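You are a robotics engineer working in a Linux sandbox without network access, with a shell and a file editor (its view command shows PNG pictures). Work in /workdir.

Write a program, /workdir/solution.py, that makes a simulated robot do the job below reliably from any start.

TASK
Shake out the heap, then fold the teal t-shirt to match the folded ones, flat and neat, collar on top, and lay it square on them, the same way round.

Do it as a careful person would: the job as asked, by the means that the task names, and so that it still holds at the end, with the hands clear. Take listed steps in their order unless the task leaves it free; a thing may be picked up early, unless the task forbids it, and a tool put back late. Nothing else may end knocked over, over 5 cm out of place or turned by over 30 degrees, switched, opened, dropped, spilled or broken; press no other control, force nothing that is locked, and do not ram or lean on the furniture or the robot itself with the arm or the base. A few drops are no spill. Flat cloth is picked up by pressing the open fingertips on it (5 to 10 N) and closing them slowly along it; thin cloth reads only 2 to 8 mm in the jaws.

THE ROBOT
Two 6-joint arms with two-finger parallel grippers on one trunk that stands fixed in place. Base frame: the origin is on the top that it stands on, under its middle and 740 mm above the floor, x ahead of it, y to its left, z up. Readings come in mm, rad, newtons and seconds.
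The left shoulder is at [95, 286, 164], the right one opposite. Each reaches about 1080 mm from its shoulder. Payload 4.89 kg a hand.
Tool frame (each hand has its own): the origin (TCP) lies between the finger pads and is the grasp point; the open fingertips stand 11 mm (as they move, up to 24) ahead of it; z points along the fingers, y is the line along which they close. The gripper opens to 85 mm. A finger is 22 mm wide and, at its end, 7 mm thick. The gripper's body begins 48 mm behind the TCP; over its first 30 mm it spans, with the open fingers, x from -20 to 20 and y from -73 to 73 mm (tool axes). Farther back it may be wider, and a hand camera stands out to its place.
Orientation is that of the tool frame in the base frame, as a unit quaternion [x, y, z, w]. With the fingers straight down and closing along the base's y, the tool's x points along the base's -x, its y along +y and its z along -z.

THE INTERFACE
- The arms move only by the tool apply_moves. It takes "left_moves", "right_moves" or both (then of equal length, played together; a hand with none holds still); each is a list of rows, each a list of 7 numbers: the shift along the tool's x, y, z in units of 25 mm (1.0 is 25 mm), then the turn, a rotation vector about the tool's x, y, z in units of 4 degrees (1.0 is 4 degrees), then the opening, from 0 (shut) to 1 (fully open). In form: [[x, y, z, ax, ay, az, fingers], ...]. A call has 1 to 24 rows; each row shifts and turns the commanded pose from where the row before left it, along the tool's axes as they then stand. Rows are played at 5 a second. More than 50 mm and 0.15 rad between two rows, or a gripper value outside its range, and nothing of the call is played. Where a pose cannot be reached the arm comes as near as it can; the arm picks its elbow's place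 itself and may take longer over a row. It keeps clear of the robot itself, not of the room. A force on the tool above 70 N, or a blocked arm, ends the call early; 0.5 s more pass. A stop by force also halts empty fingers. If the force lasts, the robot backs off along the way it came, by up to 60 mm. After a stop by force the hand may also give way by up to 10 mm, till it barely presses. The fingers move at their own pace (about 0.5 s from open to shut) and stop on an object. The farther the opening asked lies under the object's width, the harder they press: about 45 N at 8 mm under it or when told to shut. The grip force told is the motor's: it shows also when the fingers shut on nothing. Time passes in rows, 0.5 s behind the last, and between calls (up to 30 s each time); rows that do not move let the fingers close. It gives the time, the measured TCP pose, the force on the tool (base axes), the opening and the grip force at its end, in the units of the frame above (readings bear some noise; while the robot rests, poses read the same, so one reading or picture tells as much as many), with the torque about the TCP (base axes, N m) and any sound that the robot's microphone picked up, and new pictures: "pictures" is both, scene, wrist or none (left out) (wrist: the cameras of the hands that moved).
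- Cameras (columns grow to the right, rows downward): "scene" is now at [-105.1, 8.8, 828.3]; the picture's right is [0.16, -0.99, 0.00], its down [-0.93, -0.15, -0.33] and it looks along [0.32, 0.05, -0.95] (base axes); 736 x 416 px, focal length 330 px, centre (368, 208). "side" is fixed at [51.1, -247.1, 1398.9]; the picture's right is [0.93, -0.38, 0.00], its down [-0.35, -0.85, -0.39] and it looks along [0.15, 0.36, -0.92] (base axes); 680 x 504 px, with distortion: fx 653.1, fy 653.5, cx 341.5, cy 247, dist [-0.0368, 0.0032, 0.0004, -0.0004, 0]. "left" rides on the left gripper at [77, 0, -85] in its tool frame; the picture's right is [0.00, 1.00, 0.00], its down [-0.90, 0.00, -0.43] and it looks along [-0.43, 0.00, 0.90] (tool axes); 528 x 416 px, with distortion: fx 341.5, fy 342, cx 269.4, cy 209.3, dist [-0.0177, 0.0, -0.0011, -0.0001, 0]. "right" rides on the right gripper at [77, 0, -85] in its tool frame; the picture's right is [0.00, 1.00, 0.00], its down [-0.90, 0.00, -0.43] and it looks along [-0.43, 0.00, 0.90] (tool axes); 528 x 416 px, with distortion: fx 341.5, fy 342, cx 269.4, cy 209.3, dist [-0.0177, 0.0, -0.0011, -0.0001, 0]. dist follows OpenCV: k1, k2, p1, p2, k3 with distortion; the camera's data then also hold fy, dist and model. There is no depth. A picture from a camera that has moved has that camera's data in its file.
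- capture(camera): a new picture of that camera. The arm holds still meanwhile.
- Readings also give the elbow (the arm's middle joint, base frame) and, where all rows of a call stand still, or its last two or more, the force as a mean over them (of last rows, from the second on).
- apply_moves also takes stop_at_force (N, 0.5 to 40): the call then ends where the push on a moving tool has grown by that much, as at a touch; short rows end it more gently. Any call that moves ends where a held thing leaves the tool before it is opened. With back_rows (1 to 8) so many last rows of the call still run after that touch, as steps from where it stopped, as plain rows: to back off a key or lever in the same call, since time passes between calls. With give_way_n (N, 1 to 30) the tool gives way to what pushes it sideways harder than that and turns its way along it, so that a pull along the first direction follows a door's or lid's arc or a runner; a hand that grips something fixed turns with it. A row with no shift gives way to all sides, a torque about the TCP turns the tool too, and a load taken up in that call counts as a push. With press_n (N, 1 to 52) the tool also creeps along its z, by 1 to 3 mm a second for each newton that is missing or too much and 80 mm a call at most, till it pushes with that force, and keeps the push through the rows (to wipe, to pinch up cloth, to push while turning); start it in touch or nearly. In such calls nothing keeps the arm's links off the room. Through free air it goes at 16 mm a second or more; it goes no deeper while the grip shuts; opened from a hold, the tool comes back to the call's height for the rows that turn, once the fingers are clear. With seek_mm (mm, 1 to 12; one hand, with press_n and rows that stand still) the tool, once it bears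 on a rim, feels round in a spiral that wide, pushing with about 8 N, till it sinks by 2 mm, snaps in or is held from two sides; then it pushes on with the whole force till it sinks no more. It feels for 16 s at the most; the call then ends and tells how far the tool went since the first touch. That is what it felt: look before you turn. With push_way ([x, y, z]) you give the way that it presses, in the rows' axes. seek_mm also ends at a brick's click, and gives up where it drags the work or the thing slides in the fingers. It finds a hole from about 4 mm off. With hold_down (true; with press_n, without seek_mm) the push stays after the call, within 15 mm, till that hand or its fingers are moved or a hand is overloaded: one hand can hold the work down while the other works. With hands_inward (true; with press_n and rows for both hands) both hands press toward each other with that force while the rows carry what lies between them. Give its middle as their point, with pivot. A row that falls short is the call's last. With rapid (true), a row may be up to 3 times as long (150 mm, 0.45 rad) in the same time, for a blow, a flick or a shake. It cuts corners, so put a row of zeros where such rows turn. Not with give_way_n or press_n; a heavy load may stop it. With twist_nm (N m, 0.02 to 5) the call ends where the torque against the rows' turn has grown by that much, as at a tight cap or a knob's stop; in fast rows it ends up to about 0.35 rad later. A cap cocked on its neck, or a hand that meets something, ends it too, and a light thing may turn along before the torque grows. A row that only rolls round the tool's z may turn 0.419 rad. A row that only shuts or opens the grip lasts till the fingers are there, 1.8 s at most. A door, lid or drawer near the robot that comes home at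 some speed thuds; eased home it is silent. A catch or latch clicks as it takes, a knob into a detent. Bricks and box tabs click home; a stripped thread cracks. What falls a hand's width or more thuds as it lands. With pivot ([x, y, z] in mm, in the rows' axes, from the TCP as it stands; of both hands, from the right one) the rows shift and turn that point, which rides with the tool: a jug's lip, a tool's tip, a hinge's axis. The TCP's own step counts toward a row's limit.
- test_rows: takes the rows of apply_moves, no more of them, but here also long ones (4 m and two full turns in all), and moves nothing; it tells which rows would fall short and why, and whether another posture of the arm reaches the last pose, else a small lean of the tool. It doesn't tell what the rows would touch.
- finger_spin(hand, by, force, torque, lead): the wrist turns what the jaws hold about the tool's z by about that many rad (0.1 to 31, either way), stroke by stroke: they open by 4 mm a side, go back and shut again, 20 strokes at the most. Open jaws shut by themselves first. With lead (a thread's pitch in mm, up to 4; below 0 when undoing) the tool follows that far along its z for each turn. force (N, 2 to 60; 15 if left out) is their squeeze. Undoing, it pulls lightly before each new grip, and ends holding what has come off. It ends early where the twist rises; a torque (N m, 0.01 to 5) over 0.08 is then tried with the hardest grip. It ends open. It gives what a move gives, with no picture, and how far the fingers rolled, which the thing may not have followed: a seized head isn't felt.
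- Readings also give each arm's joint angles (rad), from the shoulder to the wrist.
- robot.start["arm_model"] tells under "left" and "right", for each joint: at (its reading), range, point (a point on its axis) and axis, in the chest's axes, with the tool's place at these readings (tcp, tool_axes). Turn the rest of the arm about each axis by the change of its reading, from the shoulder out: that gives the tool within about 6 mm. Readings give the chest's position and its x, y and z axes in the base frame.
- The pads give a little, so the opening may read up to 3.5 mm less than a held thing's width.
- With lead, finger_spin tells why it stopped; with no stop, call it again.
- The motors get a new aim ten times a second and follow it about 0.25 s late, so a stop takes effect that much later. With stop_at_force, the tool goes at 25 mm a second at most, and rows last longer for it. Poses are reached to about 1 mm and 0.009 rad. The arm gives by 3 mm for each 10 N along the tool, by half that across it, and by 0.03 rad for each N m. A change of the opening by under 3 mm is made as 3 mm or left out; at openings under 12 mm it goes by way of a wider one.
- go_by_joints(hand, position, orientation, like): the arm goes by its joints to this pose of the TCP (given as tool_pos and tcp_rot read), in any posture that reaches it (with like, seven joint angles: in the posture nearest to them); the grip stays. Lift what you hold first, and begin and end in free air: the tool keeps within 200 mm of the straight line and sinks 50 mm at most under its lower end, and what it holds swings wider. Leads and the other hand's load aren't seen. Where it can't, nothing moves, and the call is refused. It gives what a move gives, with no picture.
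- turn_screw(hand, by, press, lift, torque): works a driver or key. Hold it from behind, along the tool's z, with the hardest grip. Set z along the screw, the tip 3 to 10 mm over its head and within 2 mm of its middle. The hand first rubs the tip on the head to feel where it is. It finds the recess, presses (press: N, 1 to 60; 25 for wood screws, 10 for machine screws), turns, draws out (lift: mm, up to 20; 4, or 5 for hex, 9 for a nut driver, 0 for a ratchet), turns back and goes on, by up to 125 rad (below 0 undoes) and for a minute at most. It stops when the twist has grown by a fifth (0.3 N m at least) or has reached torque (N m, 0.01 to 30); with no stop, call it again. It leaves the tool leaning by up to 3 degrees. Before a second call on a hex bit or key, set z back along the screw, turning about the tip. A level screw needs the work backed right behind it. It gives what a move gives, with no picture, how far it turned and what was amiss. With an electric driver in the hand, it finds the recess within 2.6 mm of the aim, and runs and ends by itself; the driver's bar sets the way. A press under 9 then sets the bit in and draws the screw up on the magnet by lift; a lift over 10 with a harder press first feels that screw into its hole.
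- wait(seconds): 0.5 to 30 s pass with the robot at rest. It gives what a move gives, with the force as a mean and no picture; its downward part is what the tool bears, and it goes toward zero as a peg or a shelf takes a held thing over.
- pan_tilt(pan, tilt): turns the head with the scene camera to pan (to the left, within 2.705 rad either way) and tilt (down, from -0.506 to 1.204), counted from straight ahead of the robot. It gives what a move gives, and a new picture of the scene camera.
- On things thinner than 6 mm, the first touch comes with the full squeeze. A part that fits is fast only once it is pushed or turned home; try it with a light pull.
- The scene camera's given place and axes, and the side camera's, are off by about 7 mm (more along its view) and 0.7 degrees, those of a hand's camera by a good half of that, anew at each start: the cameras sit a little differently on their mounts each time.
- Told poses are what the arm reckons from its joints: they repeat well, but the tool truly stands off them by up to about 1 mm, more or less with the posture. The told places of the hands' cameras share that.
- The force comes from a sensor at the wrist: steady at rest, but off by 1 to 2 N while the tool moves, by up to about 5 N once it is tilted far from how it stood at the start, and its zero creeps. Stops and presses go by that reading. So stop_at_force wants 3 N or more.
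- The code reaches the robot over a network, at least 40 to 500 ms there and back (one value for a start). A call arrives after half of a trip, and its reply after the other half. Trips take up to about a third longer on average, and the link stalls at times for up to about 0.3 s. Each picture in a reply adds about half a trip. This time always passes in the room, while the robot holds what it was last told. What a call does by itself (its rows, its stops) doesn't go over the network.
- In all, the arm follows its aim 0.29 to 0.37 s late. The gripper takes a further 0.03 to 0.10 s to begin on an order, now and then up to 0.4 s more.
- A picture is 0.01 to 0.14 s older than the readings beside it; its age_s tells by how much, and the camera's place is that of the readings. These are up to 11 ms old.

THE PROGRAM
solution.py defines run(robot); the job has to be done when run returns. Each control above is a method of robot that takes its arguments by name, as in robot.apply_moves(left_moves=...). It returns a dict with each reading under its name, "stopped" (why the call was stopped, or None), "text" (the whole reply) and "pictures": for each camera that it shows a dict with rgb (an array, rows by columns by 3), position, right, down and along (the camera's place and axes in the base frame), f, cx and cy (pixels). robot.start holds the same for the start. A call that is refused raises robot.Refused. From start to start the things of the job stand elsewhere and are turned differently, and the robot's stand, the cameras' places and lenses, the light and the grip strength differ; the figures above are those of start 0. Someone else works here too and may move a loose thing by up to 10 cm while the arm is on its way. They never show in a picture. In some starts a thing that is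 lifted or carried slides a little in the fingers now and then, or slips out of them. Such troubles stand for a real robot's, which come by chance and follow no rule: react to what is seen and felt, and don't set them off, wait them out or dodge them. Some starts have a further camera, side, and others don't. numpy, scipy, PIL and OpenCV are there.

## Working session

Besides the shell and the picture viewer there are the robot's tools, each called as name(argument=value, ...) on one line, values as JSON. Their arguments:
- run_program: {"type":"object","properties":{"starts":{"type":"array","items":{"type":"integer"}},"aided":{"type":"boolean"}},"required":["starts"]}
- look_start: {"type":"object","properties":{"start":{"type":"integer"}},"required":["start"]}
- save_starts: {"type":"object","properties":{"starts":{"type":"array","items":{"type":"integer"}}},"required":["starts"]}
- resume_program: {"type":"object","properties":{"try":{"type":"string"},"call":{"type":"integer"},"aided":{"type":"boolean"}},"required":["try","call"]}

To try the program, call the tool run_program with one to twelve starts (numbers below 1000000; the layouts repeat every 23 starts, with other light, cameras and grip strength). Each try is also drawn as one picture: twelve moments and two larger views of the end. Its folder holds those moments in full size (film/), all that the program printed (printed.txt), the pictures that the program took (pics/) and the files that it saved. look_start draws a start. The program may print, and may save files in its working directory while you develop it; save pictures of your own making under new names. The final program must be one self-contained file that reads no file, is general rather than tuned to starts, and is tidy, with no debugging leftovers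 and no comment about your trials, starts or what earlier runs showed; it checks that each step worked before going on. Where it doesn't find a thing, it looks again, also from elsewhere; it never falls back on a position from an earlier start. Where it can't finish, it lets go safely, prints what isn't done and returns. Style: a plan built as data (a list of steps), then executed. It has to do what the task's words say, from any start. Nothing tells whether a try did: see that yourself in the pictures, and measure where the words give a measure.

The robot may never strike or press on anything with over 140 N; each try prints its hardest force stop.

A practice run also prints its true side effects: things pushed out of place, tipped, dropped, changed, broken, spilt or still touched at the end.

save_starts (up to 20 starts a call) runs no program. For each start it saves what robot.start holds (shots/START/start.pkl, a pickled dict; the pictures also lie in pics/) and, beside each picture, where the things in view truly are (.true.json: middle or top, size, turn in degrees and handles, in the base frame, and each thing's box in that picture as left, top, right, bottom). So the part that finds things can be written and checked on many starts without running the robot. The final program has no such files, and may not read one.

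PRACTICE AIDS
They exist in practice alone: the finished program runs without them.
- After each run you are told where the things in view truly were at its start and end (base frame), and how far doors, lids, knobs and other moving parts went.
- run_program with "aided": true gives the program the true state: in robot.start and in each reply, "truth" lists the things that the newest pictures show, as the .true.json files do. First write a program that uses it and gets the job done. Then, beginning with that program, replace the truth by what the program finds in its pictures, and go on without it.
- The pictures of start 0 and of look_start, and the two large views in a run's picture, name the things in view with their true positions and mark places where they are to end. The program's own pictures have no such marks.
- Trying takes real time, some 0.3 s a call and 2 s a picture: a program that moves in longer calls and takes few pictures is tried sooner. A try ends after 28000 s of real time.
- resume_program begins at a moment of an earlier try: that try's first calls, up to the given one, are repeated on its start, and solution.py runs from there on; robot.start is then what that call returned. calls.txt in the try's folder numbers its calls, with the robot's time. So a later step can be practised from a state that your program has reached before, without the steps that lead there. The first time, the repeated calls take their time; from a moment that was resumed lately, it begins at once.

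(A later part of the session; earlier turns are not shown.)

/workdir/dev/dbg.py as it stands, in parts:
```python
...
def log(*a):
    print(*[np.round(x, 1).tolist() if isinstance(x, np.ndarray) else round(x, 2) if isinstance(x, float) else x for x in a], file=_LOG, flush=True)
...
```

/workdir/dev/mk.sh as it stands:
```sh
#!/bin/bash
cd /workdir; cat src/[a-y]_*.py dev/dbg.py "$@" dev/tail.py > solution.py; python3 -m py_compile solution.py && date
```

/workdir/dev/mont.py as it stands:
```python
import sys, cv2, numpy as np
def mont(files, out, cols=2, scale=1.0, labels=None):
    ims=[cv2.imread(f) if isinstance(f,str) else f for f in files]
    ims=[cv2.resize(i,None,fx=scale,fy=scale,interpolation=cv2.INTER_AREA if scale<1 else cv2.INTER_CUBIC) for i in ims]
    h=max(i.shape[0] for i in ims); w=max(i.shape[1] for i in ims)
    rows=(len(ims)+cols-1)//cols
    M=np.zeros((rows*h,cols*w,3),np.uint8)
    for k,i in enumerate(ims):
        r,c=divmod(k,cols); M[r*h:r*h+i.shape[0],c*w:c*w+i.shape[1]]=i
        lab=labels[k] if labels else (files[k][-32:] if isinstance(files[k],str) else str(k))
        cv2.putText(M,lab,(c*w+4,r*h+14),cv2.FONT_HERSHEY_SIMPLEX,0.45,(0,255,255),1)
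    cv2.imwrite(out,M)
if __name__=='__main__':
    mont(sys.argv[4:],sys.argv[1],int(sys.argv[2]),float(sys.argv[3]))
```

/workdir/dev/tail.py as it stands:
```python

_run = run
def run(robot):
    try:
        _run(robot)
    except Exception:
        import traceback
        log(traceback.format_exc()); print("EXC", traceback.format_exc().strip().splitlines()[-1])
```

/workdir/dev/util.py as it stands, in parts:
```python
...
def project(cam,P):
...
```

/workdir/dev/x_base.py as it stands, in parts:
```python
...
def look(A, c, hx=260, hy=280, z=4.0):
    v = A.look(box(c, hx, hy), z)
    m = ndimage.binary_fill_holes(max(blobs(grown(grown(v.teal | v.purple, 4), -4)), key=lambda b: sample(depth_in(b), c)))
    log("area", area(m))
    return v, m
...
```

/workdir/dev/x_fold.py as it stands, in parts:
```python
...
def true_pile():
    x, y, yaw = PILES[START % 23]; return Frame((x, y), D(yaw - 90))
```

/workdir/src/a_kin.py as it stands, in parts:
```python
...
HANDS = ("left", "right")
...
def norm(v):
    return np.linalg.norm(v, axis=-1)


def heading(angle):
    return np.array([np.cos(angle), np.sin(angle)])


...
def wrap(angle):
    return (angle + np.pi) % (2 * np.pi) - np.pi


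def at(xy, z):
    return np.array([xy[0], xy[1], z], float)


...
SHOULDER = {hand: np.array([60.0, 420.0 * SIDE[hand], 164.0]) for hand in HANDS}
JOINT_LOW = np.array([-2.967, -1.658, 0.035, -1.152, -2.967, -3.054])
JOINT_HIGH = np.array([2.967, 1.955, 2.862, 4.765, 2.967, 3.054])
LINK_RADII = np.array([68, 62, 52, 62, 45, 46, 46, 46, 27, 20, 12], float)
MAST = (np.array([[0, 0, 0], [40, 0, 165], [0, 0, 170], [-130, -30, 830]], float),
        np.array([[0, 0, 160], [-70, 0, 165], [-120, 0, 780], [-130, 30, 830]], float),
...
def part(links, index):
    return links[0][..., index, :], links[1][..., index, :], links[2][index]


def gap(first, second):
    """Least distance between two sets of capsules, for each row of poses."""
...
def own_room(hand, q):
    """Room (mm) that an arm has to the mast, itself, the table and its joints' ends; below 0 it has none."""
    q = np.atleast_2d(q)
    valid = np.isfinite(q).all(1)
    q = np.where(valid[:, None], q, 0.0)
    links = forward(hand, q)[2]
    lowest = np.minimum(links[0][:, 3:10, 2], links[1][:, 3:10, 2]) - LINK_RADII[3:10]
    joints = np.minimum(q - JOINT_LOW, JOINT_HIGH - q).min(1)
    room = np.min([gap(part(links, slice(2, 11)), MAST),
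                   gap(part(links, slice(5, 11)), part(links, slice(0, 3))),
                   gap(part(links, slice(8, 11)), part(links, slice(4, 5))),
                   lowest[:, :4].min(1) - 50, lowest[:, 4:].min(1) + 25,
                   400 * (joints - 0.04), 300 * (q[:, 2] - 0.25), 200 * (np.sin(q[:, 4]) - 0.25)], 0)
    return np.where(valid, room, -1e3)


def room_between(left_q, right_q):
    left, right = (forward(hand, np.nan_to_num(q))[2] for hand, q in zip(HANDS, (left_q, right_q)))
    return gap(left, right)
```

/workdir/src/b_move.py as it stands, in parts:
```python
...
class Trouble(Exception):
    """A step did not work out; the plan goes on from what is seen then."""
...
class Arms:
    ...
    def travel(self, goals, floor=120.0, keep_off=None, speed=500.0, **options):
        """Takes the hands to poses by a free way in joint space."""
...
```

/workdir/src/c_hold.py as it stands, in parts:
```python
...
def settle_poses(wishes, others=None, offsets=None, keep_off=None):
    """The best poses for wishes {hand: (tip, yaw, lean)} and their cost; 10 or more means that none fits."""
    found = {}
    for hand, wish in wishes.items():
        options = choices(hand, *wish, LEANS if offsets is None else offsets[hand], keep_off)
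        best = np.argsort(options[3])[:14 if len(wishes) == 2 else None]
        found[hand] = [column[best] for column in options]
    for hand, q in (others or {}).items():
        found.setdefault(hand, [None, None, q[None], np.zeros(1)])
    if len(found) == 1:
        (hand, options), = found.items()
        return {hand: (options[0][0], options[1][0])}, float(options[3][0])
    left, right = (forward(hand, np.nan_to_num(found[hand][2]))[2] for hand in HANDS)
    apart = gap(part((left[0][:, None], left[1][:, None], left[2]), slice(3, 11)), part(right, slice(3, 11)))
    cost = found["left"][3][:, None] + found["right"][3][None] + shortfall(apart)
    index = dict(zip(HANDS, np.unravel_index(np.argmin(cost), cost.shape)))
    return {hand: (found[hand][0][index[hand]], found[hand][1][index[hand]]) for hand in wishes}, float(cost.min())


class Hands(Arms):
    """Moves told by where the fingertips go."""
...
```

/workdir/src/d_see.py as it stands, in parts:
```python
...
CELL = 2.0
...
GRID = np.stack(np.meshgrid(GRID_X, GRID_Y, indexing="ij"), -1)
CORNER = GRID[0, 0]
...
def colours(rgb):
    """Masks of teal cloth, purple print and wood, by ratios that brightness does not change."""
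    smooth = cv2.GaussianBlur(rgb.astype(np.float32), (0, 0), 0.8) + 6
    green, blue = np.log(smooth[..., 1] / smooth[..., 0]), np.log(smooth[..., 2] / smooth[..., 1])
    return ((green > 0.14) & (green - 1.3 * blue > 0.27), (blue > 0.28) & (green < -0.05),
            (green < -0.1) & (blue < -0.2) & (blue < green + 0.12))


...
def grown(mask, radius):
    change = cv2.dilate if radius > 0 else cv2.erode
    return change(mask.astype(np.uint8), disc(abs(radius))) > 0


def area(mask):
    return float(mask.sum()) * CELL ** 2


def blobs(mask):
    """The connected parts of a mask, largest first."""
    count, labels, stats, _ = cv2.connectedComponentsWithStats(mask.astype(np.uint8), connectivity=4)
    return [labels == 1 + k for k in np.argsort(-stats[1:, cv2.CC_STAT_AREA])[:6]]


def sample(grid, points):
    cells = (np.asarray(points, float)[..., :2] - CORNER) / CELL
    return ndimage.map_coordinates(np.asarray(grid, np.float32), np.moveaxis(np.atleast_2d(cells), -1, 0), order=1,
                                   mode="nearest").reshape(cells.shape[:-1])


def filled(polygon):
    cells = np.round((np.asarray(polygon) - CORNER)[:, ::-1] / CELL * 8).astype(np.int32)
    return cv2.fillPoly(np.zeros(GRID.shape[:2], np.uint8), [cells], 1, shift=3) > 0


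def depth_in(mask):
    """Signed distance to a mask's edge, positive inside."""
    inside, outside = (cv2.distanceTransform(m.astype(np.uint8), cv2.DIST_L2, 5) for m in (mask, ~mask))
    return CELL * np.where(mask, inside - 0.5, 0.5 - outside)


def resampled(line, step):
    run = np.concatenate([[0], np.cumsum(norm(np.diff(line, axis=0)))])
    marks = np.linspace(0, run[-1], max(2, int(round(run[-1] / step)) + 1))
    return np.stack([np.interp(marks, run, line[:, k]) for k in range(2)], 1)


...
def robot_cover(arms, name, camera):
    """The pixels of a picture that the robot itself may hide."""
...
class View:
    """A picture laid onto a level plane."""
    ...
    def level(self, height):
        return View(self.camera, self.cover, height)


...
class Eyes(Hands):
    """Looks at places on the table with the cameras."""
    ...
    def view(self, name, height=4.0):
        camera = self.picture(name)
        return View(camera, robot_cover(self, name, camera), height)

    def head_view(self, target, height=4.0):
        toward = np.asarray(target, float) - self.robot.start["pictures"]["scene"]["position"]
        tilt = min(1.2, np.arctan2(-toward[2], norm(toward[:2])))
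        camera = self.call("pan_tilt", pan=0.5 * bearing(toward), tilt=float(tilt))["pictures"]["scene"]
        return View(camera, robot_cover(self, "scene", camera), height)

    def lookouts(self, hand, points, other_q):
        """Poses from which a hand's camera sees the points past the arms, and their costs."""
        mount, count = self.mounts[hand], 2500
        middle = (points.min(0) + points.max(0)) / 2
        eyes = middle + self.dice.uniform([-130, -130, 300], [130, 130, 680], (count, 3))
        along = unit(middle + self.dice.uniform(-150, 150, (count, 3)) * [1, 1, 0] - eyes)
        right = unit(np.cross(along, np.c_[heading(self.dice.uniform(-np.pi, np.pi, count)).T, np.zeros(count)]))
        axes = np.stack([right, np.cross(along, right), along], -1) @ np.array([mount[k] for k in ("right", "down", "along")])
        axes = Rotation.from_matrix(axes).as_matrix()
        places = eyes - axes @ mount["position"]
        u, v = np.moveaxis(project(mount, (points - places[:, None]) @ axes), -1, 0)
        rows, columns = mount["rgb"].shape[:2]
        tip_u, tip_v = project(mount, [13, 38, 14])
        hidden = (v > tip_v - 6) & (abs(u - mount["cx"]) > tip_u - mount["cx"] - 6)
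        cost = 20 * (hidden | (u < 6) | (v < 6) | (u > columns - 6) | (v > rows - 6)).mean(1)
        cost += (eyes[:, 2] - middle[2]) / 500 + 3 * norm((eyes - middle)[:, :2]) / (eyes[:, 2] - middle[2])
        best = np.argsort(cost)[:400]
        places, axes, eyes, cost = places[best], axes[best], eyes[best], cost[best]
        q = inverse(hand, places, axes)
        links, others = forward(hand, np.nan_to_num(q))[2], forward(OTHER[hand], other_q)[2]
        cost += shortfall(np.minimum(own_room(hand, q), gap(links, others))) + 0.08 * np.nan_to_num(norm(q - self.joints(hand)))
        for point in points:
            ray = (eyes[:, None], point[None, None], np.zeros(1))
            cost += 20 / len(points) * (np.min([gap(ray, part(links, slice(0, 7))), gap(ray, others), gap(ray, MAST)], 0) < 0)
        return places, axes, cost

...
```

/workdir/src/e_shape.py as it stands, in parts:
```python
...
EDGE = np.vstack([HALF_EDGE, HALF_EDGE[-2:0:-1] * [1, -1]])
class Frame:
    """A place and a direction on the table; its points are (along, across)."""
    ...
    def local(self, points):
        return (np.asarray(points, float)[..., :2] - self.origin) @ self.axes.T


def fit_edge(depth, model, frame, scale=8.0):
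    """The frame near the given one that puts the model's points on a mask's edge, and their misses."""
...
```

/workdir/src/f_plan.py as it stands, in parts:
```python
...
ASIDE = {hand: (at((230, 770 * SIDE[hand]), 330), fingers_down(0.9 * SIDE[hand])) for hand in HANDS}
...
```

```bash
cd /workdir && python3 - <<'E'
s=open('src/a_kin.py').read()
s=s.replace("JOINT_LOW = np.array([-2.967, -1.658, 0.035, -1.152, -2.967, -3.054])","JOINT_LOW = np.array([-2.82, -1.52, 0.035, -1.01, -2.82, -2.91])")
s=s.replace("JOINT_HIGH = np.array([2.967, 1.955, 2.862, 4.765, 2.967, 3.054])","JOINT_HIGH = np.array([2.82, 1.81, 2.83, 4.62, 2.82, 2.91])")
s=s.replace("45, 46, 46, 46, 27, 20, 12]","45, 46, 46, 46, 36, 24, 33]")
s=s.replace("    return gap(left, right)\n","    return gap(left, right) - ARMS_APART\n").replace("MAST = (np","ARMS_APART = 16.0\nMAST = (np")
s=s.replace("lowest[:, 4:].min(1) + 25","lowest[:, 4:].min(1) + 30")
open('src/a_kin.py','w').write(s)
s=open('src/c_hold.py').read()
s=s.replace("apart = gap(part((left[0][:, None], left[1][:, None], left[2]), slice(3, 11)), part(right, slice(3, 11)))","apart = gap(part((left[0][:, None], left[1][:, None], left[2]), slice(2, 11)), part(right, slice(2, 11))) - ARMS_APART")
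open('src/c_hold.py','w').write(s)
s=open('src/d_see.py').read()
s=s.replace("gap(links, others))) +","gap(links, others) - ARMS_APART)) +")
open('src/d_see.py','w').write(s)
E
cat > dev/lib.py <<'E'
import glob,sys,pickle,json
sys.path.insert(0,'/workdir/dev')
exec(''.join(open(f).read() for f in sorted(glob.glob('/workdir/src/[a-y]_*.py'))))
PILES = {0: (539.0, 343.0, 25.0), 1: (312.0, 255.0, 102.0), 2: (428.0, 330.0, 32.0), 3: (432.0, 304.0, 36.0), 4: (279.0, 285.0, 88.0), 5: (193.0, 215.0, 87.0), 6: (168.0, -214.0, -101.0), 7: (459.0, 195.0, 27.0), 8: (516.0, 322.0, 38.0), 9: (521.0, 280.0, 58.0), 10: (334.0, 252.0, 72.0), 11: (391.0, 395.0, 98.0), 12: (320.0, 317.0, 77.0), 13: (359.0, 317.0, 79.0), 14: (311.0, 369.0, 66.0), 15: (435.0, 225.0, 52.0), 16: (356.0, 333.0, 96.0), 17: (433.0, 185.0, 43.0), 18: (310.0, 472.0, 111.0), 19: (483.0, 198.0, 49.0), 20: (370.0, 362.0, 115.0), 21: (345.0, 370.0, 66.0), 22: (182.0, -212.0, -98.0)}
def pile_of(n): x,y,a=PILES[n%23]; return Frame((x,y),np.radians(a-90))
E
cat > /tmp/tr.py <<'E'
exec(open('/workdir/dev/lib.py').read())
BIG=np.array([[0.0, 0.0]] + [size * heading(k * np.pi / 6) for size in (0.2,0.4,0.6,0.8,1.0,1.2) for k in range(12)])
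def st(G,k,h,order,flips,u,z):
    ang=G.angle+k*np.pi/2; M=Frame(G.origin,ang)
    w={hand:(at(M([u,s]),z),ang+np.pi/2+f,(0,0)) for hand,f,s in zip(order,flips,(h,-h))}
    return settle_poses(w,None,{x:BIG for x in HANDS})[1]
for n in range(23):
    G=pile_of(n); out=[]
    for k,name in enumerate(['fold','side+','collar','side-']):
        L,h=(122,80) if k%2==0 else (107,90); best=(99,)
        for order in itertools.permutations(HANDS):
            for flips in itertools.product((0,np.pi),repeat=2):
                c=[st(G,k,h,order,flips,u,z) for u,z in ((-L+10,50+2*L-10),(0,170),(L-12,68))]
                if sum(c)<best[0]: best=(sum(c),c,order[0][0])
        out.append(f"{name} {best[2]} "+'/'.join(f'{min(x,9.9):.1f}' for x in best[1]))
    print(n,' | '.join(out))
E
time python3 /tmp/tr.py
```

```text
0 fold l 0.4/0.4/0.4 | side+ l 0.0/0.0/0.2 | collar r 0.4/0.4/0.4 | side- r 0.4/0.0/0.0
1 fold l 0.0/0.0/0.0 | side+ l 0.2/0.2/0.6 | collar r 0.0/0.0/0.6 | side- r 0.2/0.2/0.2
2 fold l 0.4/0.4/0.4 | side+ l 0.0/0.0/0.0 | collar r 0.2/0.4/0.8 | side- r 0.2/0.0/0.0
3 fold l 0.4/0.4/0.3 | side+ l 0.0/0.0/0.0 | collar r 0.3/0.4/0.4 | side- r 0.2/0.0/0.0
4 fold l 0.4/0.0/0.0 | side+ l 0.0/0.0/1.2 | collar r 0.0/0.0/1.7 | side- r 0.4/0.0/0.0
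5 fold l 0.2/0.2/0.0 | side+ l 0.0/0.0/1.2 | collar r 0.0/0.2/1.8 | side- r 0.2/0.0/0.0
6 fold r 0.0/0.4/1.0 | side+ l 0.2/0.0/0.8 | collar l 0.0/0.4/0.0 | side- r 0.2/0.0/0.2
7 fold l 0.4/0.2/0.2 | side+ l 0.0/0.0/0.0 | collar r 0.2/0.2/0.4 | side- r 0.0/0.0/0.0
8 fold l 0.4/0.4/0.3 | side+ l 0.0/0.0/0.2 | collar r 0.2/0.4/0.4 | side- r 0.4/0.0/0.0
9 fold l 0.2/0.2/0.0 | side+ l 0.0/0.0/0.2 | collar r 0.0/0.2/0.2 | side- r 0.4/0.0/0.0
10 fold l 0.2/0.0/0.0 | side+ l 0.0/0.0/0.0 | collar r 0.0/0.0/0.9 | side- r 0.0/0.0/0.0
11 fold l 0.2/0.0/0.0 | side+ l 0.2/0.3/0.6 | collar r 0.2/0.0/0.5 | side- l 0.6/0.4/0.4
12 fold l 0.6/0.2/0.0 | side+ l 0.0/0.0/0.2 | collar r 0.3/0.4/1.4 | side- r 0.4/0.0/0.1
13 fold l 0.4/0.0/0.0 | side+ l 0.0/0.0/0.2 | collar r 0.3/0.3/1.0 | side- r 0.4/0.0/0.0
14 fold l 1.1/0.2/0.2 | side+ l 0.0/0.2/0.2 | collar r 0.6/1.0/2.6 | side- r 0.6/0.2/0.8
15 fold l 0.2/0.2/0.0 | side+ l 0.0/0.0/0.0 | collar r 0.0/0.2/0.2 | side- r 0.2/0.0/0.0
16 fold l 0.4/0.0/0.0 | side+ l 0.2/0.1/0.4 | collar r 0.0/0.0/0.6 | side- r 0.6/0.1/0.2
17 fold l 0.2/0.2/0.1 | side+ l 0.0/0.0/0.0 | collar r 0.1/0.2/0.2 | side- r 0.0/0.0/0.0
18 fold l 0.8/0.2/0.2 | side+ l 0.4/0.8/1.4 | collar r 0.4/0.3/9.9 | side- r 1.4/0.8/0.6
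19 fold l 0.2/0.2/0.0 | side+ l 0.0/0.0/0.0 | collar r 0.0/0.2/0.2 | side- r 0.2/0.0/0.0
20 fold l 0.2/0.0/0.0 | side+ l 0.4/0.4/1.0 | collar r 0.2/0.0/0.6 | side- l 0.4/0.4/0.3
21 fold l 0.7/0.2/0.2 | side+ l 0.0/0.0/0.2 | collar r 0.4/0.9/1.8 | side- r 0.4/0.0/0.4
22 fold r 0.0/0.3/1.0 | side+ l 0.2/0.0/1.0 | collar l 0.0/0.3/0.0 | side- r 0.2/0.0/0.2
real	0m9.739s
user	0m9.839s
sys	0m0.083s
```

```bash
cd /workdir && python3 dev/oshow.py 3 0.6 170,470,150,550 '012_start58:70' >/dev/null 2>&1; cat > /tmp/pile.py <<'E'
exec(open('/workdir/dev/lib.py').read())
from mont import mont
from util import ortho as uortho
class R: pass
ims=[];labs=[]
for n in range(28):
    s=pickle.load(open(f'/workdir/shots/{n}/start.pkl','rb')); G=pile_of(n); p=s['pictures']['left']
    uv=project(p,np.c_[G([[a,b] for a in(-150,150) for b in (-130,130)]),[50]*4])
    if (uv>0).all() and (uv<[528,416]).all():
        g=np.stack(np.meshgrid(np.arange(170,-170,-.75),np.arange(150,-150,-.75),indexing='ij'),-1)
        px=project(p,np.dstack([G(g),np.full(g.shape[:2],50.)])).astype(np.float32)
        im=cv2.remap(p['rgb'],px,None,cv2.INTER_CUBIC)[...,::-1].copy()
        pur=colours(im[...,::-1])[1]; print(n,g[pur].mean(0).round(),pur.sum()*.75**2,g[pur].min(0),g[pur].max(0))
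        cv2.rectangle(im,(int(42.5/.75),int(48/.75)),(int(257.5/.75),int(292/.75)),(0,0,255),1)
        ims.append(im); labs.append(str(n))
mont(ims[:4],'/workdir/dev/a.png',4,1,labs)
E
python3 /tmp/pile.py
```

```text
Traceback (most recent call last):
  File "/tmp/pile.py", line 16, in <module>
    mont(ims[:4],'/workdir/dev/a.png',4,1,labs)
    ~~~~^^^^^^^^^^^^^^^^^^^^^^^^^^^^^^^^^^^^^^^
  File "/workdir/dev/mont.py", line 5, in mont
    h=max(i.shape[0] for i in ims); w=max(i.shape[1] for i in ims)
ValueError: max() iterable argument is empty
```

View /workdir/dev/a.png

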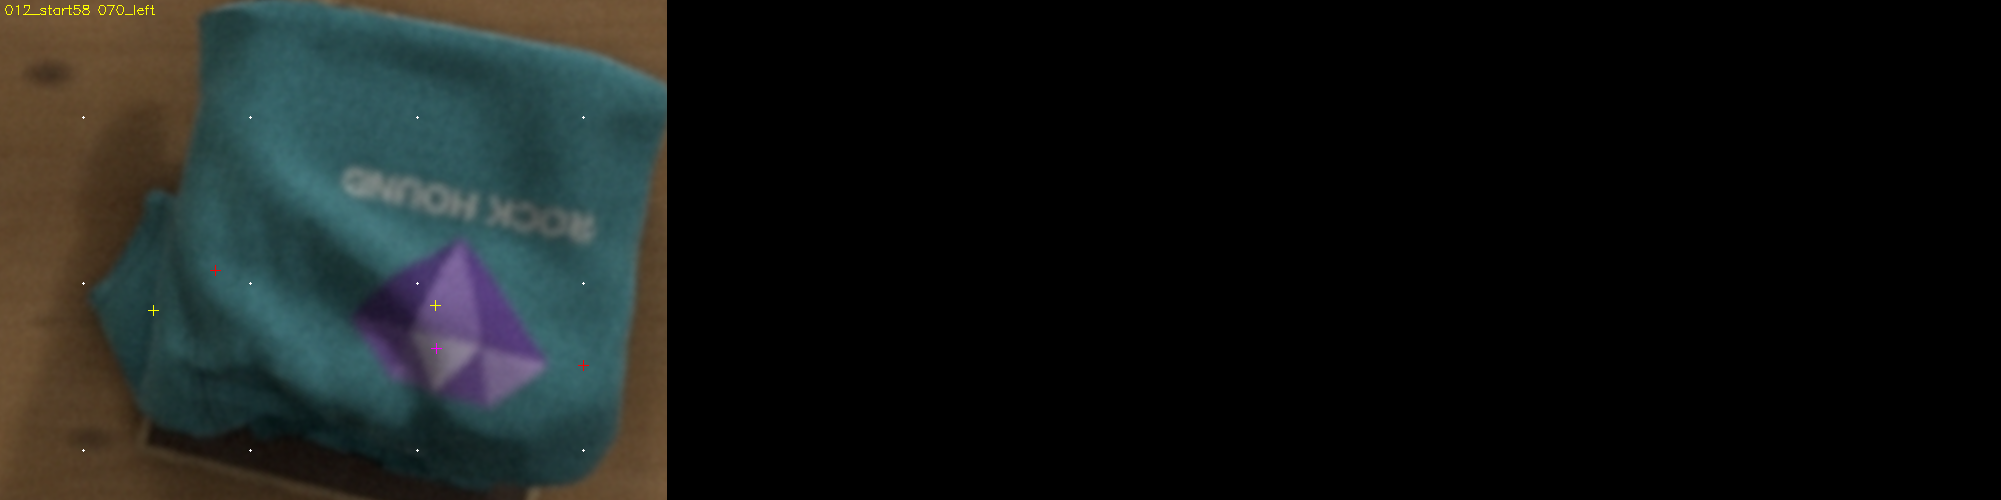

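```bash
cd /workdir && cat > src/g_site.py <<'E'


# ---------------------------------------------------------------- the table and the pile

PILE_HALF, PILE_TOP = np.array([122.0, 107.0]), 50.0
BOARD_HALF = np.array([150.0, 128.0])
PRINT_AT = 35.0
CORNERS = np.array([[1, 1], [-1, 1], [-1, -1], [1, -1]], float)


def rim(half, step=40.0):
    return resampled(CORNERS[[0, 1, 2, 3, 0]] * half, step)[:-1]


def solid(view):
    """Cloth with its print, without specks."""
    return grown(grown(ndimage.binary_fill_holes(grown(view.teal | view.purple, 4)), -8), 4)


def find_table(view):
    """Signed distance to the edge of the wooden top that the robot stands on."""
    near = view.wood & (norm(GRID) < 330)
    if area(near) < 2e4:
        raise Trouble("the table is not seen")
    ratios = np.diff(np.log(cv2.GaussianBlur(view.rgb.astype(np.float32), (0, 0), 1.5) + 6), axis=-1)
    like = view.seen & (norm(ratios - np.median(ratios[near], axis=0)) < 0.13)
    top = max(blobs(grown(grown(like, -5), 5)), key=lambda blob: area(blob & near))
    return depth_in(filled(cv2.convexHull(GRID[top].astype(np.float32))[:, 0]))


def find_pile(view):
    """The frame of the pile, its first axis from the collar to the fold, or None."""
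    cloth, best = solid(view), (0.7, None)
    inside = np.vstack([rim(PILE_HALF - 18), rim(PILE_HALF / 2)])
    inner, outer = cloth + 0.6 * ~view.seen, (view.seen & ~cloth) + 0.6 * ~view.seen
    for mark in blobs(grown(grown(view.purple, 5), -5)):
        for angle in np.radians(np.arange(0, 360, 4)) if area(mark) > 1500 else ():
            frame = Frame(GRID[mark].mean(0) - PRINT_AT * heading(angle), angle)
            score = sample(inner, frame(inside)).mean() * sample(outer, frame(rim(PILE_HALF + 24))).mean()
            if score > best[0]:
                best = (score, frame)
    return best[1]


def measure_pile(view, guess):
    """The pile's frame from a close view."""
    rough = find_pile(view) or guess
    frame, misses = fit_edge(depth_in(solid(view)), rim(PILE_HALF + 3, 8.0), rough, 5.0)
    if np.median(np.abs(misses)) > 8:
        raise Trouble("the pile is not seen clearly")
    return frame
E
cat > dev/e10.py <<'E'
def run(robot):
    A = Eyes(robot)
    A.travel(ASIDE)
    v = A.head_view((300, 0, 0), 0.0)
    table = find_table(v); G = find_pile(v.level(45)); T = true_pile()
    if G is None: print("no pile"); G = T
    w = A.look(G(rim(PILE_HALF + 30, 60)), 45.0); H = measure_pile(w, G)
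    print(np.round(T.local(G.origin)), round(np.degrees(wrap(G.angle - T.angle))), np.round(T.local(H.origin)), round(np.degrees(wrap(H.angle - T.angle)), 1))
E
dev/mk.sh dev/x_base.py dev/x_fold.py dev/e10.py
```

```text
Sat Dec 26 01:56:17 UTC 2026
```

run_program(starts=[0,2,7,10,15,17,19,6,22,5,18,1], aided=true)

```text
start 0: the program ran to its end; ended at 8 s after 4 calls; force stops 0; side effects: none; picture: runs/014_start0/film.png
truly, at the start (base frame, mm): teal t-shirt middle [158.0, 30.0, 30.0], its own corners (two of the hem, then the upper outer ends) [[140.0, 109.0, 2.0], [128.0, 27.0, 5.0], [77.0, 1.0, 1.0], [211.0, 121.0, 1.0]], the middle of its top edge [184.0, -68.0, 9.0], 18% lying open; folded teal t-shirt middle [539.0, 343.0, 40.0], turned 25.0 degrees; folded teal t-shirt middle [531.0, 348.0, 19.0], turned 22.0 degrees; shirt display board middle [534.0, 346.0, 5.0], turned 24.0 degrees
truly, at the end (base frame, mm): teal t-shirt middle [158.0, 30.0, 30.0], its own corners (two of the hem, then the upper outer ends) [[140.0, 109.0, 2.0], [128.0, 27.0, 5.0], [77.0, 1.0, 1.0], [211.0, 121.0, 1.0]], the middle of its top edge [184.0, -68.0, 9.0], 18% lying open; folded teal t-shirt middle [539.0, 343.0, 40.0], turned 25.0 degrees; folded teal t-shirt middle [531.0, 348.0, 19.0], turned 22.0 degrees; shirt display board middle [534.0, 346.0, 5.0], turned 24.0 degrees
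EXC <run_path>.Trouble: the pile is not seen clearly

start 2: the program ran to its end; ended at 7 s after 4 calls; force stops 0; side effects: none; picture: runs/014_start2/film.png
truly, at the start (base frame, mm): teal t-shirt middle [210.0, 12.0, 30.0], its own corners (two of the hem, then the upper outer ends) [[155.0, 72.0, 2.0], [185.0, -6.0, 5.0], [154.0, -53.0, 1.0], [211.0, 117.0, 1.0]], the middle of its top edge [280.0, -62.0, 9.0], 17% lying open; folded teal t-shirt middle [428.0, 330.0, 40.0], turned 32.0 degrees; folded teal t-shirt middle [423.0, 339.0, 19.0], turned 29.0 degrees; shirt display board middle [423.0, 334.0, 5.0], turned 31.0 degrees
truly, at the end (base frame, mm): teal t-shirt middle [210.0, 12.0, 30.0], its own corners (two of the hem, then the upper outer ends) [[155.0, 72.0, 2.0], [185.0, -6.0, 5.0], [154.0, -53.0, 1.0], [211.0, 117.0, 1.0]], the middle of its top edge [280.0, -62.0, 9.0], 17% lying open; folded teal t-shirt middle [428.0, 330.0, 40.0], turned 32.0 degrees; folded teal t-shirt middle [423.0, 339.0, 19.0], turned 29.0 degrees; shirt display board middle [423.0, 334.0, 5.0], turned 31.0 degrees
EXC <run_path>.Trouble: the pile is not seen clearly

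start 7: the program ran to its end; ended at 7 s after 4 calls; force stops 0; side effects: none; picture: runs/014_start7/film.png
truly, at the start (base frame, mm): teal t-shirt middle [181.0, -24.0, 30.0], its own corners (two of the hem, then the upper outer ends) [[143.0, 47.0, 2.0], [152.0, -36.0, 5.0], [110.0, -74.0, 1.0], [209.0, 77.0, 1.0]], the middle of its top edge [230.0, -114.0, 9.0], 18% lying open; folded teal t-shirt middle [459.0, 195.0, 40.0], turned 27.0 degrees; folded teal t-shirt middle [452.0, 201.0, 19.0], turned 24.0 degrees; shirt display board middle [454.0, 198.0, 5.0], turned 26.0 degrees
truly, at the end (base frame, mm): teal t-shirt middle [181.0, -24.0, 30.0], its own corners (two of the hem, then the upper outer ends) [[143.0, 47.0, 2.0], [152.0, -36.0, 5.0], [110.0, -74.0, 1.0], [209.0, 77.0, 1.0]], the middle of its top edge [230.0, -114.0, 9.0], 18% lying open; folded teal t-shirt middle [459.0, 195.0, 40.0], turned 27.0 degrees; folded teal t-shirt middle [452.0, 201.0, 19.0], turned 24.0 degrees; shirt display board middle [454.0, 198.0, 5.0], turned 26.0 degrees
EXC <run_path>.Trouble: the pile is not seen clearly

start 10: the program ran to its end; ended at 9 s after 4 calls; force stops 0; side effects: none; picture: runs/014_start10/film.png
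truly, at the start (base frame, mm): teal t-shirt middle [150.0, -33.0, 30.0], its own corners (two of the hem, then the upper outer ends) [[101.0, 30.0, 2.0], [124.0, -49.0, 5.0], [89.0, -94.0, 1.0], [160.0, 71.0, 1.0]], the middle of its top edge [214.0, -112.0, 9.0], 18% lying open; folded teal t-shirt middle [334.0, 252.0, 40.0], turned 72.0 degrees; folded teal t-shirt middle [323.0, 251.0, 19.0], turned 70.0 degrees; shirt display board middle [328.0, 251.0, 5.0], turned 71.0 degrees
truly, at the end (base frame, mm): teal t-shirt middle [150.0, -33.0, 30.0], its own corners (two of the hem, then the upper outer ends) [[101.0, 30.0, 2.0], [124.0, -49.0, 5.0], [89.0, -94.0, 1.0], [160.0, 71.0, 1.0]], the middle of its top edge [214.0, -112.0, 9.0], 18% lying open; folded teal t-shirt middle [334.0, 252.0, 40.0], turned 72.0 degrees; folded teal t-shirt middle [323.0, 251.0, 19.0], turned 70.0 degrees; shirt display board middle [328.0, 251.0, 5.0], turned 71.0 degrees
EXC <run_path>.Trouble: the pile is not seen clearly

start 15: the program ran to its end; ended at 7 s after 4 calls; force stops 0; side effects: none; picture: runs/014_start15/film.png
truly, at the start (base frame, mm): teal t-shirt middle [162.0, -21.0, 30.0], its own corners (two of the hem, then the upper outer ends) [[142.0, 57.0, 2.0], [131.0, -25.0, 5.0], [81.0, -52.0, 1.0], [213.0, 70.0, 1.0]], the middle of its top edge [188.0, -120.0, 9.0], 18% lying open; folded teal t-shirt middle [435.0, 225.0, 40.0], turned 52.0 degrees; folded teal t-shirt middle [419.0, 227.0, 19.0], turned 50.0 degrees; shirt display board middle [429.0, 226.0, 5.0], turned 51.0 degrees
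truly, at the end (base frame, mm): teal t-shirt middle [162.0, -21.0, 30.0], its own corners (two of the hem, then the upper outer ends) [[142.0, 57.0, 2.0], [131.0, -25.0, 5.0], [81.0, -52.0, 1.0], [213.0, 70.0, 1.0]], the middle of its top edge [188.0, -120.0, 9.0], 18% lying open; folded teal t-shirt middle [435.0, 225.0, 40.0], turned 52.0 degrees; folded teal t-shirt middle [419.0, 227.0, 19.0], turned 50.0 degrees; shirt display board middle [429.0, 226.0, 5.0], turned 51.0 degrees
EXC <run_path>.Trouble: the pile is not seen clearly

start 17: the program ran to its end; ended at 7 s after 4 calls; force stops 0; side effects: none; picture: runs/014_start17/film.png
truly, at the start (base frame, mm): teal t-shirt middle [235.0, 21.0, 30.0], its own corners (two of the hem, then the upper outer ends) [[203.0, 94.0, 2.0], [205.0, 12.0, 5.0], [160.0, -23.0, 1.0], [271.0, 119.0, 1.0]], the middle of its top edge [276.0, -73.0, 9.0], 18% lying open; folded teal t-shirt middle [433.0, 185.0, 40.0], turned 43.0 degrees; folded teal t-shirt middle [425.0, 190.0, 19.0], turned 40.0 degrees; shirt display board middle [427.0, 187.0, 5.0], turned 42.0 degrees
truly, at the end (base frame, mm): teal t-shirt middle [235.0, 21.0, 30.0], its own corners (two of the hem, then the upper outer ends) [[203.0, 94.0, 2.0], [205.0, 12.0, 5.0], [160.0, -23.0, 1.0], [271.0, 119.0, 1.0]], the middle of its top edge [276.0, -73.0, 9.0], 18% lying open; folded teal t-shirt middle [433.0, 185.0, 40.0], turned 43.0 degrees; folded teal t-shirt middle [425.0, 190.0, 19.0], turned 40.0 degrees; shirt display board middle [427.0, 187.0, 5.0], turned 42.0 degrees
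EXC <run_path>.Trouble: the pile is not seen clearly

start 19: the program ran to its end; ended at 7 s after 4 calls; force stops 0; side effects: none; picture: runs/014_start19/film.png
truly, at the start (base frame, mm): teal t-shirt middle [159.0, 101.0, 30.0], its own corners (two of the hem, then the upper outer ends) [[112.0, 167.0, 2.0], [132.0, 86.0, 5.0], [95.0, 43.0, 1.0], [173.0, 206.0, 1.0]], the middle of its top edge [219.0, 20.0, 9.0], 18% lying open; folded teal t-shirt middle [483.0, 198.0, 40.0], turned 49.0 degrees; folded teal t-shirt middle [470.0, 201.0, 19.0], turned 46.0 degrees; shirt display board middle [477.0, 200.0, 5.0], turned 48.0 degrees
truly, at the end (base frame, mm): teal t-shirt middle [159.0, 101.0, 30.0], its own corners (two of the hem, then the upper outer ends) [[112.0, 167.0, 2.0], [132.0, 86.0, 5.0], [95.0, 43.0, 1.0], [173.0, 206.0, 1.0]], the middle of its top edge [219.0, 20.0, 9.0], 18% lying open; folded teal t-shirt middle [483.0, 198.0, 40.0], turned 49.0 degrees; folded teal t-shirt middle [470.0, 201.0, 19.0], turned 46.0 degrees; shirt display board middle [477.0, 200.0, 5.0], turned 48.0 degrees
[ 1. -2.] 5 [ 4. -9.] -3.5

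start 6: the program ran to its end; ended at 9 s after 4 calls; force stops 0; side effects: none; picture: runs/014_start6/film.png
truly, at the start (base frame, mm): teal t-shirt middle [234.0, 190.0, 30.0], its own corners (two of the hem, then the upper outer ends) [[313.0, 179.0, 2.0], [241.0, 220.0, 5.0], [235.0, 277.0, 1.0], [299.0, 108.0, 1.0]], the middle of its top edge [132.0, 203.0, 9.0], 18% lying open; folded teal t-shirt middle [168.0, -214.0, 40.0], turned -101.0 degrees; folded teal t-shirt middle [177.0, -218.0, 19.0], turned -104.0 degrees
truly, at the end (base frame, mm): teal t-shirt middle [234.0, 190.0, 30.0], its own corners (two of the hem, then the upper outer ends) [[313.0, 179.0, 2.0], [241.0, 220.0, 5.0], [235.0, 277.0, 1.0], [299.0, 108.0, 1.0]], the middle of its top edge [132.0, 203.0, 9.0], 18% lying open; folded teal t-shirt middle [168.0, -214.0, 40.0], turned -101.0 degrees; folded teal t-shirt middle [177.0, -218.0, 19.0], turned -104.0 degrees; shirt display board middle [173.0, -213.0, 5.0], turned -102.0 degrees
EXC <run_path>.Trouble: the pile is not seen clearly

start 22: the program ran to its end; ended at 8 s after 4 calls; force stops 0; side effects: none; picture: runs/014_start22/film.png
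truly, at the start (base frame, mm): teal t-shirt middle [234.0, 189.0, 30.0], its own corners (two of the hem, then the upper outer ends) [[315.0, 184.0, 2.0], [240.0, 219.0, 5.0], [229.0, 275.0, 1.0], [306.0, 112.0, 1.0]], the middle of its top edge [133.0, 193.0, 9.0], 18% lying open; folded teal t-shirt middle [182.0, -212.0, 40.0], turned -98.0 degrees; folded teal t-shirt middle [191.0, -216.0, 19.0], turned -101.0 degrees
truly, at the end (base frame, mm): teal t-shirt middle [234.0, 189.0, 30.0], its own corners (two of the hem, then the upper outer ends) [[315.0, 184.0, 2.0], [240.0, 219.0, 5.0], [229.0, 275.0, 1.0], [306.0, 112.0, 1.0]], the middle of its top edge [133.0, 193.0, 9.0], 18% lying open; folded teal t-shirt middle [182.0, -212.0, 40.0], turned -98.0 degrees; folded teal t-shirt middle [191.0, -216.0, 19.0], turned -101.0 degrees; shirt display board middle [188.0, -210.0, 5.0], turned -99.0 degrees
EXC <run_path>.Trouble: the pile is not seen clearly

start 5: the program ran to its end; ended at 9 s after 4 calls; force stops 0; side effects: none; picture: runs/014_start5/film.png
truly, at the start (base frame, mm): teal t-shirt middle [189.0, -55.0, 30.0], its own corners (two of the hem, then the upper outer ends) [[114.0, -27.0, 2.0], [175.0, -82.0, 5.0], [169.0, -139.0, 1.0], [143.0, 40.0, 1.0]], the middle of its top edge [285.0, -89.0, 9.0], 18% lying open; folded teal t-shirt middle [193.0, 215.0, 40.0], turned 87.0 degrees; folded teal t-shirt middle [184.0, 215.0, 19.0], turned 85.0 degrees
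truly, at the end (base frame, mm): teal t-shirt middle [189.0, -55.0, 30.0], its own corners (two of the hem, then the upper outer ends) [[114.0, -27.0, 2.0], [175.0, -82.0, 5.0], [169.0, -139.0, 1.0], [143.0, 40.0, 1.0]], the middle of its top edge [285.0, -89.0, 9.0], 18% lying open; folded teal t-shirt middle [193.0, 215.0, 40.0], turned 87.0 degrees; folded teal t-shirt middle [184.0, 215.0, 19.0], turned 85.0 degrees; shirt display board middle [188.0, 213.0, 5.0], turned 86.0 degrees
EXC <run_path>.Trouble: the pile is not seen clearly

start 18: the program ran to its end; ended at 6 s after 4 calls; force stops 0; side effects: none; picture: runs/014_start18/film.png
truly, at the start (base frame, mm): teal t-shirt middle [238.0, -11.0, 30.0], its own corners (two of the hem, then the upper outer ends) [[172.0, 35.0, 2.0], [217.0, -34.0, 5.0], [197.0, -87.0, 1.0], [217.0, 92.0, 1.0]], the middle of its top edge [322.0, -69.0, 9.0], 18% lying open; folded teal t-shirt middle [310.0, 472.0, 40.0], turned 111.0 degrees; folded teal t-shirt middle [301.0, 461.0, 19.0], turned 108.0 degrees; shirt display board middle [306.0, 468.0, 5.0], turned 110.0 degrees
truly, at the end (base frame, mm): teal t-shirt middle [238.0, -11.0, 30.0], its own corners (two of the hem, then the upper outer ends) [[172.0, 35.0, 2.0], [217.0, -34.0, 5.0], [197.0, -87.0, 1.0], [217.0, 92.0, 1.0]], the middle of its top edge [322.0, -69.0, 9.0], 18% lying open; folded teal t-shirt middle [310.0, 472.0, 40.0], turned 111.0 degrees
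no pile
EXC <run_path>.Trouble: the pile is not seen clearly

start 1: the program ran to its end; ended at 8 s after 4 calls; force stops 0; side effects: none; picture: runs/014_start1/film.png
truly, at the start (base frame, mm): teal t-shirt middle [210.0, -130.0, 30.0], its own corners (two of the hem, then the upper outer ends) [[132.0, -111.0, 2.0], [200.0, -159.0, 5.0], [201.0, -216.0, 1.0], [152.0, -42.0, 1.0]], the middle of its top edge [310.0, -151.0, 9.0], 18% lying open; folded teal t-shirt middle [312.0, 255.0, 40.0], turned 102.0 degrees; folded teal t-shirt middle [301.0, 242.0, 19.0], turned 99.0 degrees; shirt display board middle [307.0, 251.0, 5.0], turned 101.0 degrees
truly, at the end (base frame, mm): teal t-shirt middle [210.0, -130.0, 30.0], its own corners (two of the hem, then the upper outer ends) [[132.0, -111.0, 2.0], [200.0, -159.0, 5.0], [201.0, -216.0, 1.0], [152.0, -42.0, 1.0]], the middle of its top edge [310.0, -151.0, 9.0], 18% lying open; folded teal t-shirt middle [312.0, 255.0, 40.0], turned 102.0 degrees; folded teal t-shirt middle [301.0, 242.0, 19.0], turned 99.0 degrees; shirt display board middle [307.0, 251.0, 5.0], turned 101.0 degrees
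EXC <run_path>.Trouble: the pile is not seen clearly
```

```bash
cd /workdir && cat >> dev/lib.py <<'E'
from mont import mont
class _R: pass
def load(f,z=4.0):
    p=pickle.load(open(f,'rb')); r=_R(); r.start=p['state']; return View(p,robot_cover(Hands(r),f.split('_')[-1][:-4],p),z)
def px(P): return np.round((np.asarray(P)[...,:2]-CORNER)[...,::-1]/CELL).astype(np.int32)
def draw(im,P,col=(0,0,255),closed=True): cv2.polylines(im,[px(P)],closed,col,1)
def crop(im,x0,x1,y0,y1):
    (a,b),(c,d)=px([[x0,y0],[x1,y1]]); return im[max(b,0):d,max(a,0):c][::-1,::-1].copy()
def edge(im,m,col): cv2.drawContours(im,cv2.findContours(m.astype(np.uint8),cv2.RETR_LIST,cv2.CHAIN_APPROX_NONE)[0],-1,col,1)
E
cat > /tmp/pile.py <<'E'
exec(open('/workdir/dev/lib.py').read())
ims=[];labs=[];tops=[]
for n in [0,17,6,18,5,10]:
    d=f'/workdir/runs/014_start{n}/'; G=pile_of(n); v=load(glob.glob(d+'p004*')[0],45.); p=v.camera
    g=np.stack(np.meshgrid(np.arange(170,-170,-1.),np.arange(150,-150,-1.),indexing='ij'),-1)
    im=cv2.remap(p['rgb'],project(p,np.dstack([G(g),np.full(g.shape[:2],45.)])).astype(np.float32),None,cv2.INTER_CUBIC)[...,::-1].copy()
    t,pur,_=colours(im[...,::-1]); print(n,g[pur].mean(0).round(),pur.sum())
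    edge(im,sample(solid(v),G(g))>.5,(0,255,255))
    cv2.rectangle(im,(42,48),(257,292),(0,0,255),1); ims.append(im); labs.append(str(n))
    s=load(d+'p002_scene.pkl',0.); im=s.rgb[...,::-1].copy(); im[~s.seen]//=2; edge(im,find_table(s)>0,(0,255,255)); P=find_pile(s.level(45))
    if P: draw(im,P(rim(PILE_HALF)))
    tops.append(cv2.resize(crop(im,-300,900,-700,700),(300,257),interpolation=cv2.INTER_AREA))
mont(ims+tops,'/workdir/dev/a.png',6,1,labs*2)
E
python3 /tmp/pile.py
```

```text
0 [41. -9.] 3977
17 [43. -3.] 4124
6 [31. -0.] 4247
18 [39.  1.] 4553
5 [31. -2.] 4304
10 [35. -6.] 4556
```

View /workdir/dev/a.png

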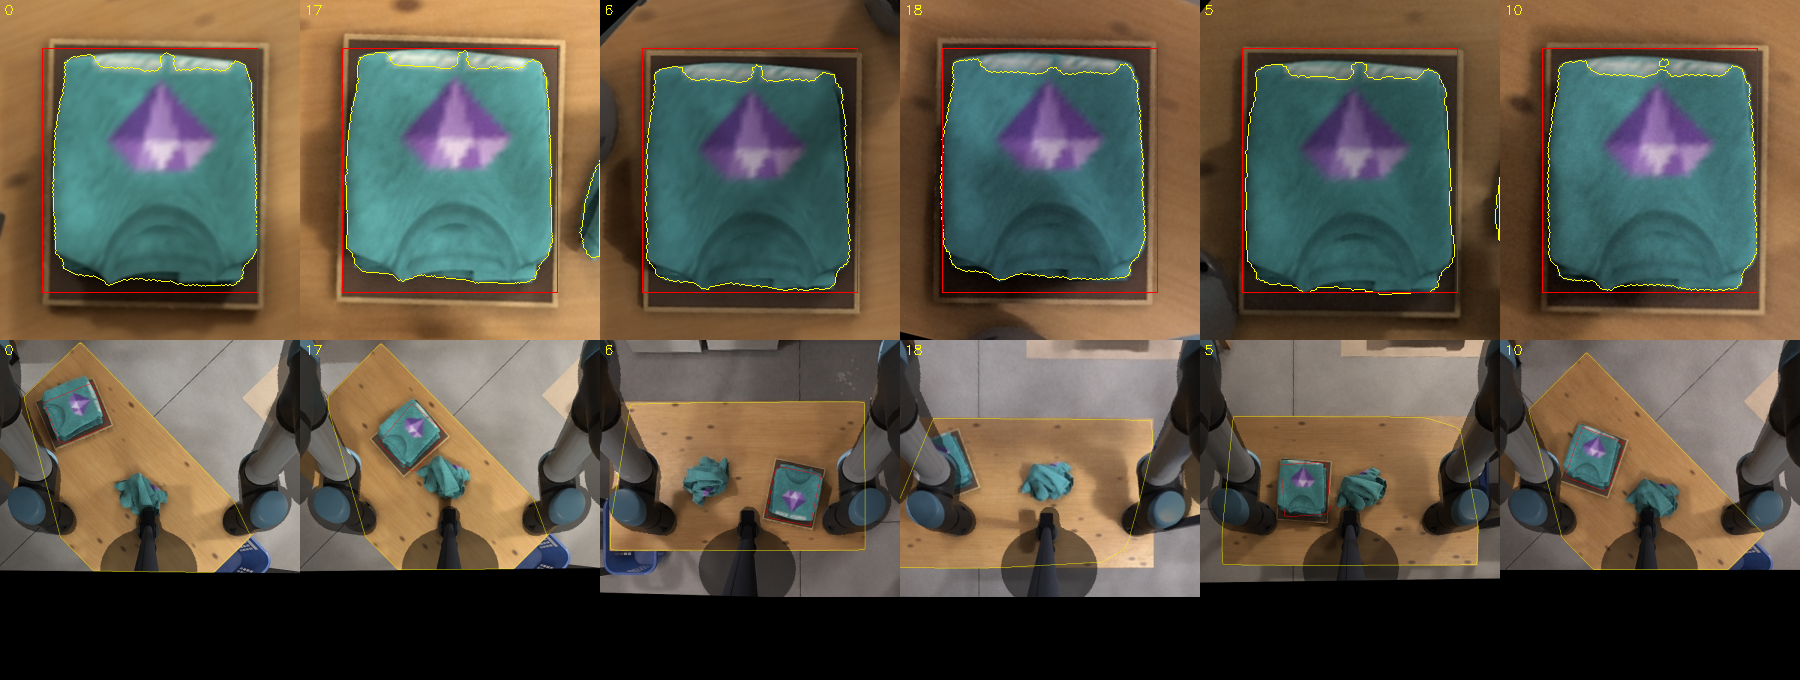

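```bash
cd /workdir && python3 - <<'E'
s=open('src/g_site.py').read()
a=s.index("def measure_pile")
s=s[:a]+'''def hull(mask):
    return filled(cv2.convexHull(GRID[mask].astype(np.float32))[:, 0])


def measure_pile(view):
    """The pile's frame from a close view, or None."""
    rough = find_pile(view)
    if rough is None:
        return None
    cloth = blobs(solid(view) & filled(rough(CORNERS * (PILE_HALF + 20))))[0]
    frame, misses = fit_edge(depth_in(hull(cloth)), rim(PILE_HALF - 3, 8.0), rough)
    return frame if np.median(np.abs(misses)) < 8 else None
'''
s=s.replace("return depth_in(filled(cv2.convexHull(GRID[top].astype(np.float32))[:, 0]))","return depth_in(hull(top))")
open('src/g_site.py','w').write(s)
E
cat > /tmp/pile.py <<'E'
exec(open('/workdir/dev/lib.py').read())
for n in [0, 2, 7, 10, 15, 17, 19, 6, 22, 5, 18, 1]:
    d=f'/workdir/runs/014_start{n}/'; G=pile_of(n); H=measure_pile(load(glob.glob(d+'p004*')[0],36.))
    print(n,G.local(H.origin).round(),round(np.degrees(wrap(H.angle-G.angle)),1),end=' | ')
E
python3 /tmp/pile.py; cat >> dev/lib.py <<'E'
def site_of(n):
    import os
    f=f'/workdir/runs/014_start{n}/p002_scene.pkl'
    if os.path.exists(f): v=load(f,0.)
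    else:
        s=pickle.load(open(f'/workdir/shots/{n}/start.pkl','rb')); r=_R(); r.start=s; p=s['pictures']['scene']; v=View(p,robot_cover(Hands(r),'scene',p),0.)
    return v,find_table(v),pile_of(n)
E
cat > /tmp/fit.py <<'E'
exec(open('/workdir/dev/lib.py').read())
ims=[];labs=[]
body=resampled(np.array([[194,147],[48,173],[-234,164],[-234,-164],[48,-173],[194,-147],[215,0],[194,147.]]),25)
sl=[np.array([[122,262],[42,213],[174,190]])*[1,s] for s in (1,-1)]
for n in [0,2,3,7,8,9,10,15,17,19,5,1]:
    v,T,G=site_of(n); P=-depth_in(filled(G(CORNERS*(PILE_HALF+5))))
    O=np.min([norm(GRID)-45]+[norm(GRID-SHOULDER[h][:2])-72 for h in HANDS],0)
    C=GRID[100:450:5,150:650:5].reshape(-1,2); res=[]
    for a in np.radians(np.arange(-180,180,5)):
        ax=Frame((0,0),a).axes; B=C[:,None]+body@ax
        b=np.minimum(np.minimum(sample(T,B),sample(P,B)),sample(O,B)).min(1)
        for o in [(0,0),SHOULDER['left'][:2],SHOULDER['right'][:2],G.origin]:
            l=(np.array(o)-C)@ax.T; b[(abs(l[:,0])<234)&(abs(l[:,1])<164)]=-200
        S=C[:,None]+np.vstack(sl)@ax; s=np.minimum(np.minimum(sample(T,S),sample(P,S)),sample(O,S)).min(1)
        sc=np.minimum(b,s); k=sc.argmax(); k2=(np.minimum(b,10)+0.1*s).argmax(); res.append((sc[k],a,C[k],np.minimum(b,10)[k2]+.1*s[k2],C[k2],b[k2],s[k2]))
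    im=v.rgb[...,::-1].copy(); r=max(res,key=lambda r:r[0]); draw(im,Frame(r[2],r[1])(EDGE),(0,255,255)); r2=max(res,key=lambda r:r[3]); draw(im,Frame(r2[4],r2[1])(EDGE),(0,0,255))
    ims.append(cv2.resize(crop(im,-250,750,-550,650),None,fx=.75,fy=.75,interpolation=cv2.INTER_AREA)); labs.append(f'{n} all {r[0]:.0f}@{np.degrees(r[1]):.0f} body {r2[5]:.0f} sl {r2[6]:.0f}@{np.degrees(r2[1]):.0f}')
mont(ims,'/workdir/dev/a.png',4,1,labs)
E
python3 /tmp/fit.py
```

```text
0 [ 1. -5.] -1.0 | 2 [-3. -6.] -0.4 | 7 [2. 1.] -1.1 | 10 [-6. -2.] -1.0 | 15 [-2. -2.] -1.4 | 17 [3. 1.] -1.2 | 19 [-5. -6.] -1.2 | 6 [-8.  4.] -0.2 | 22 [-7.  0.] -0.5 | 5 [-8.  2.] -0.3 | 18 [1. 7.] 0.1 | 1 [-6.  3.] -0.8 | 
```

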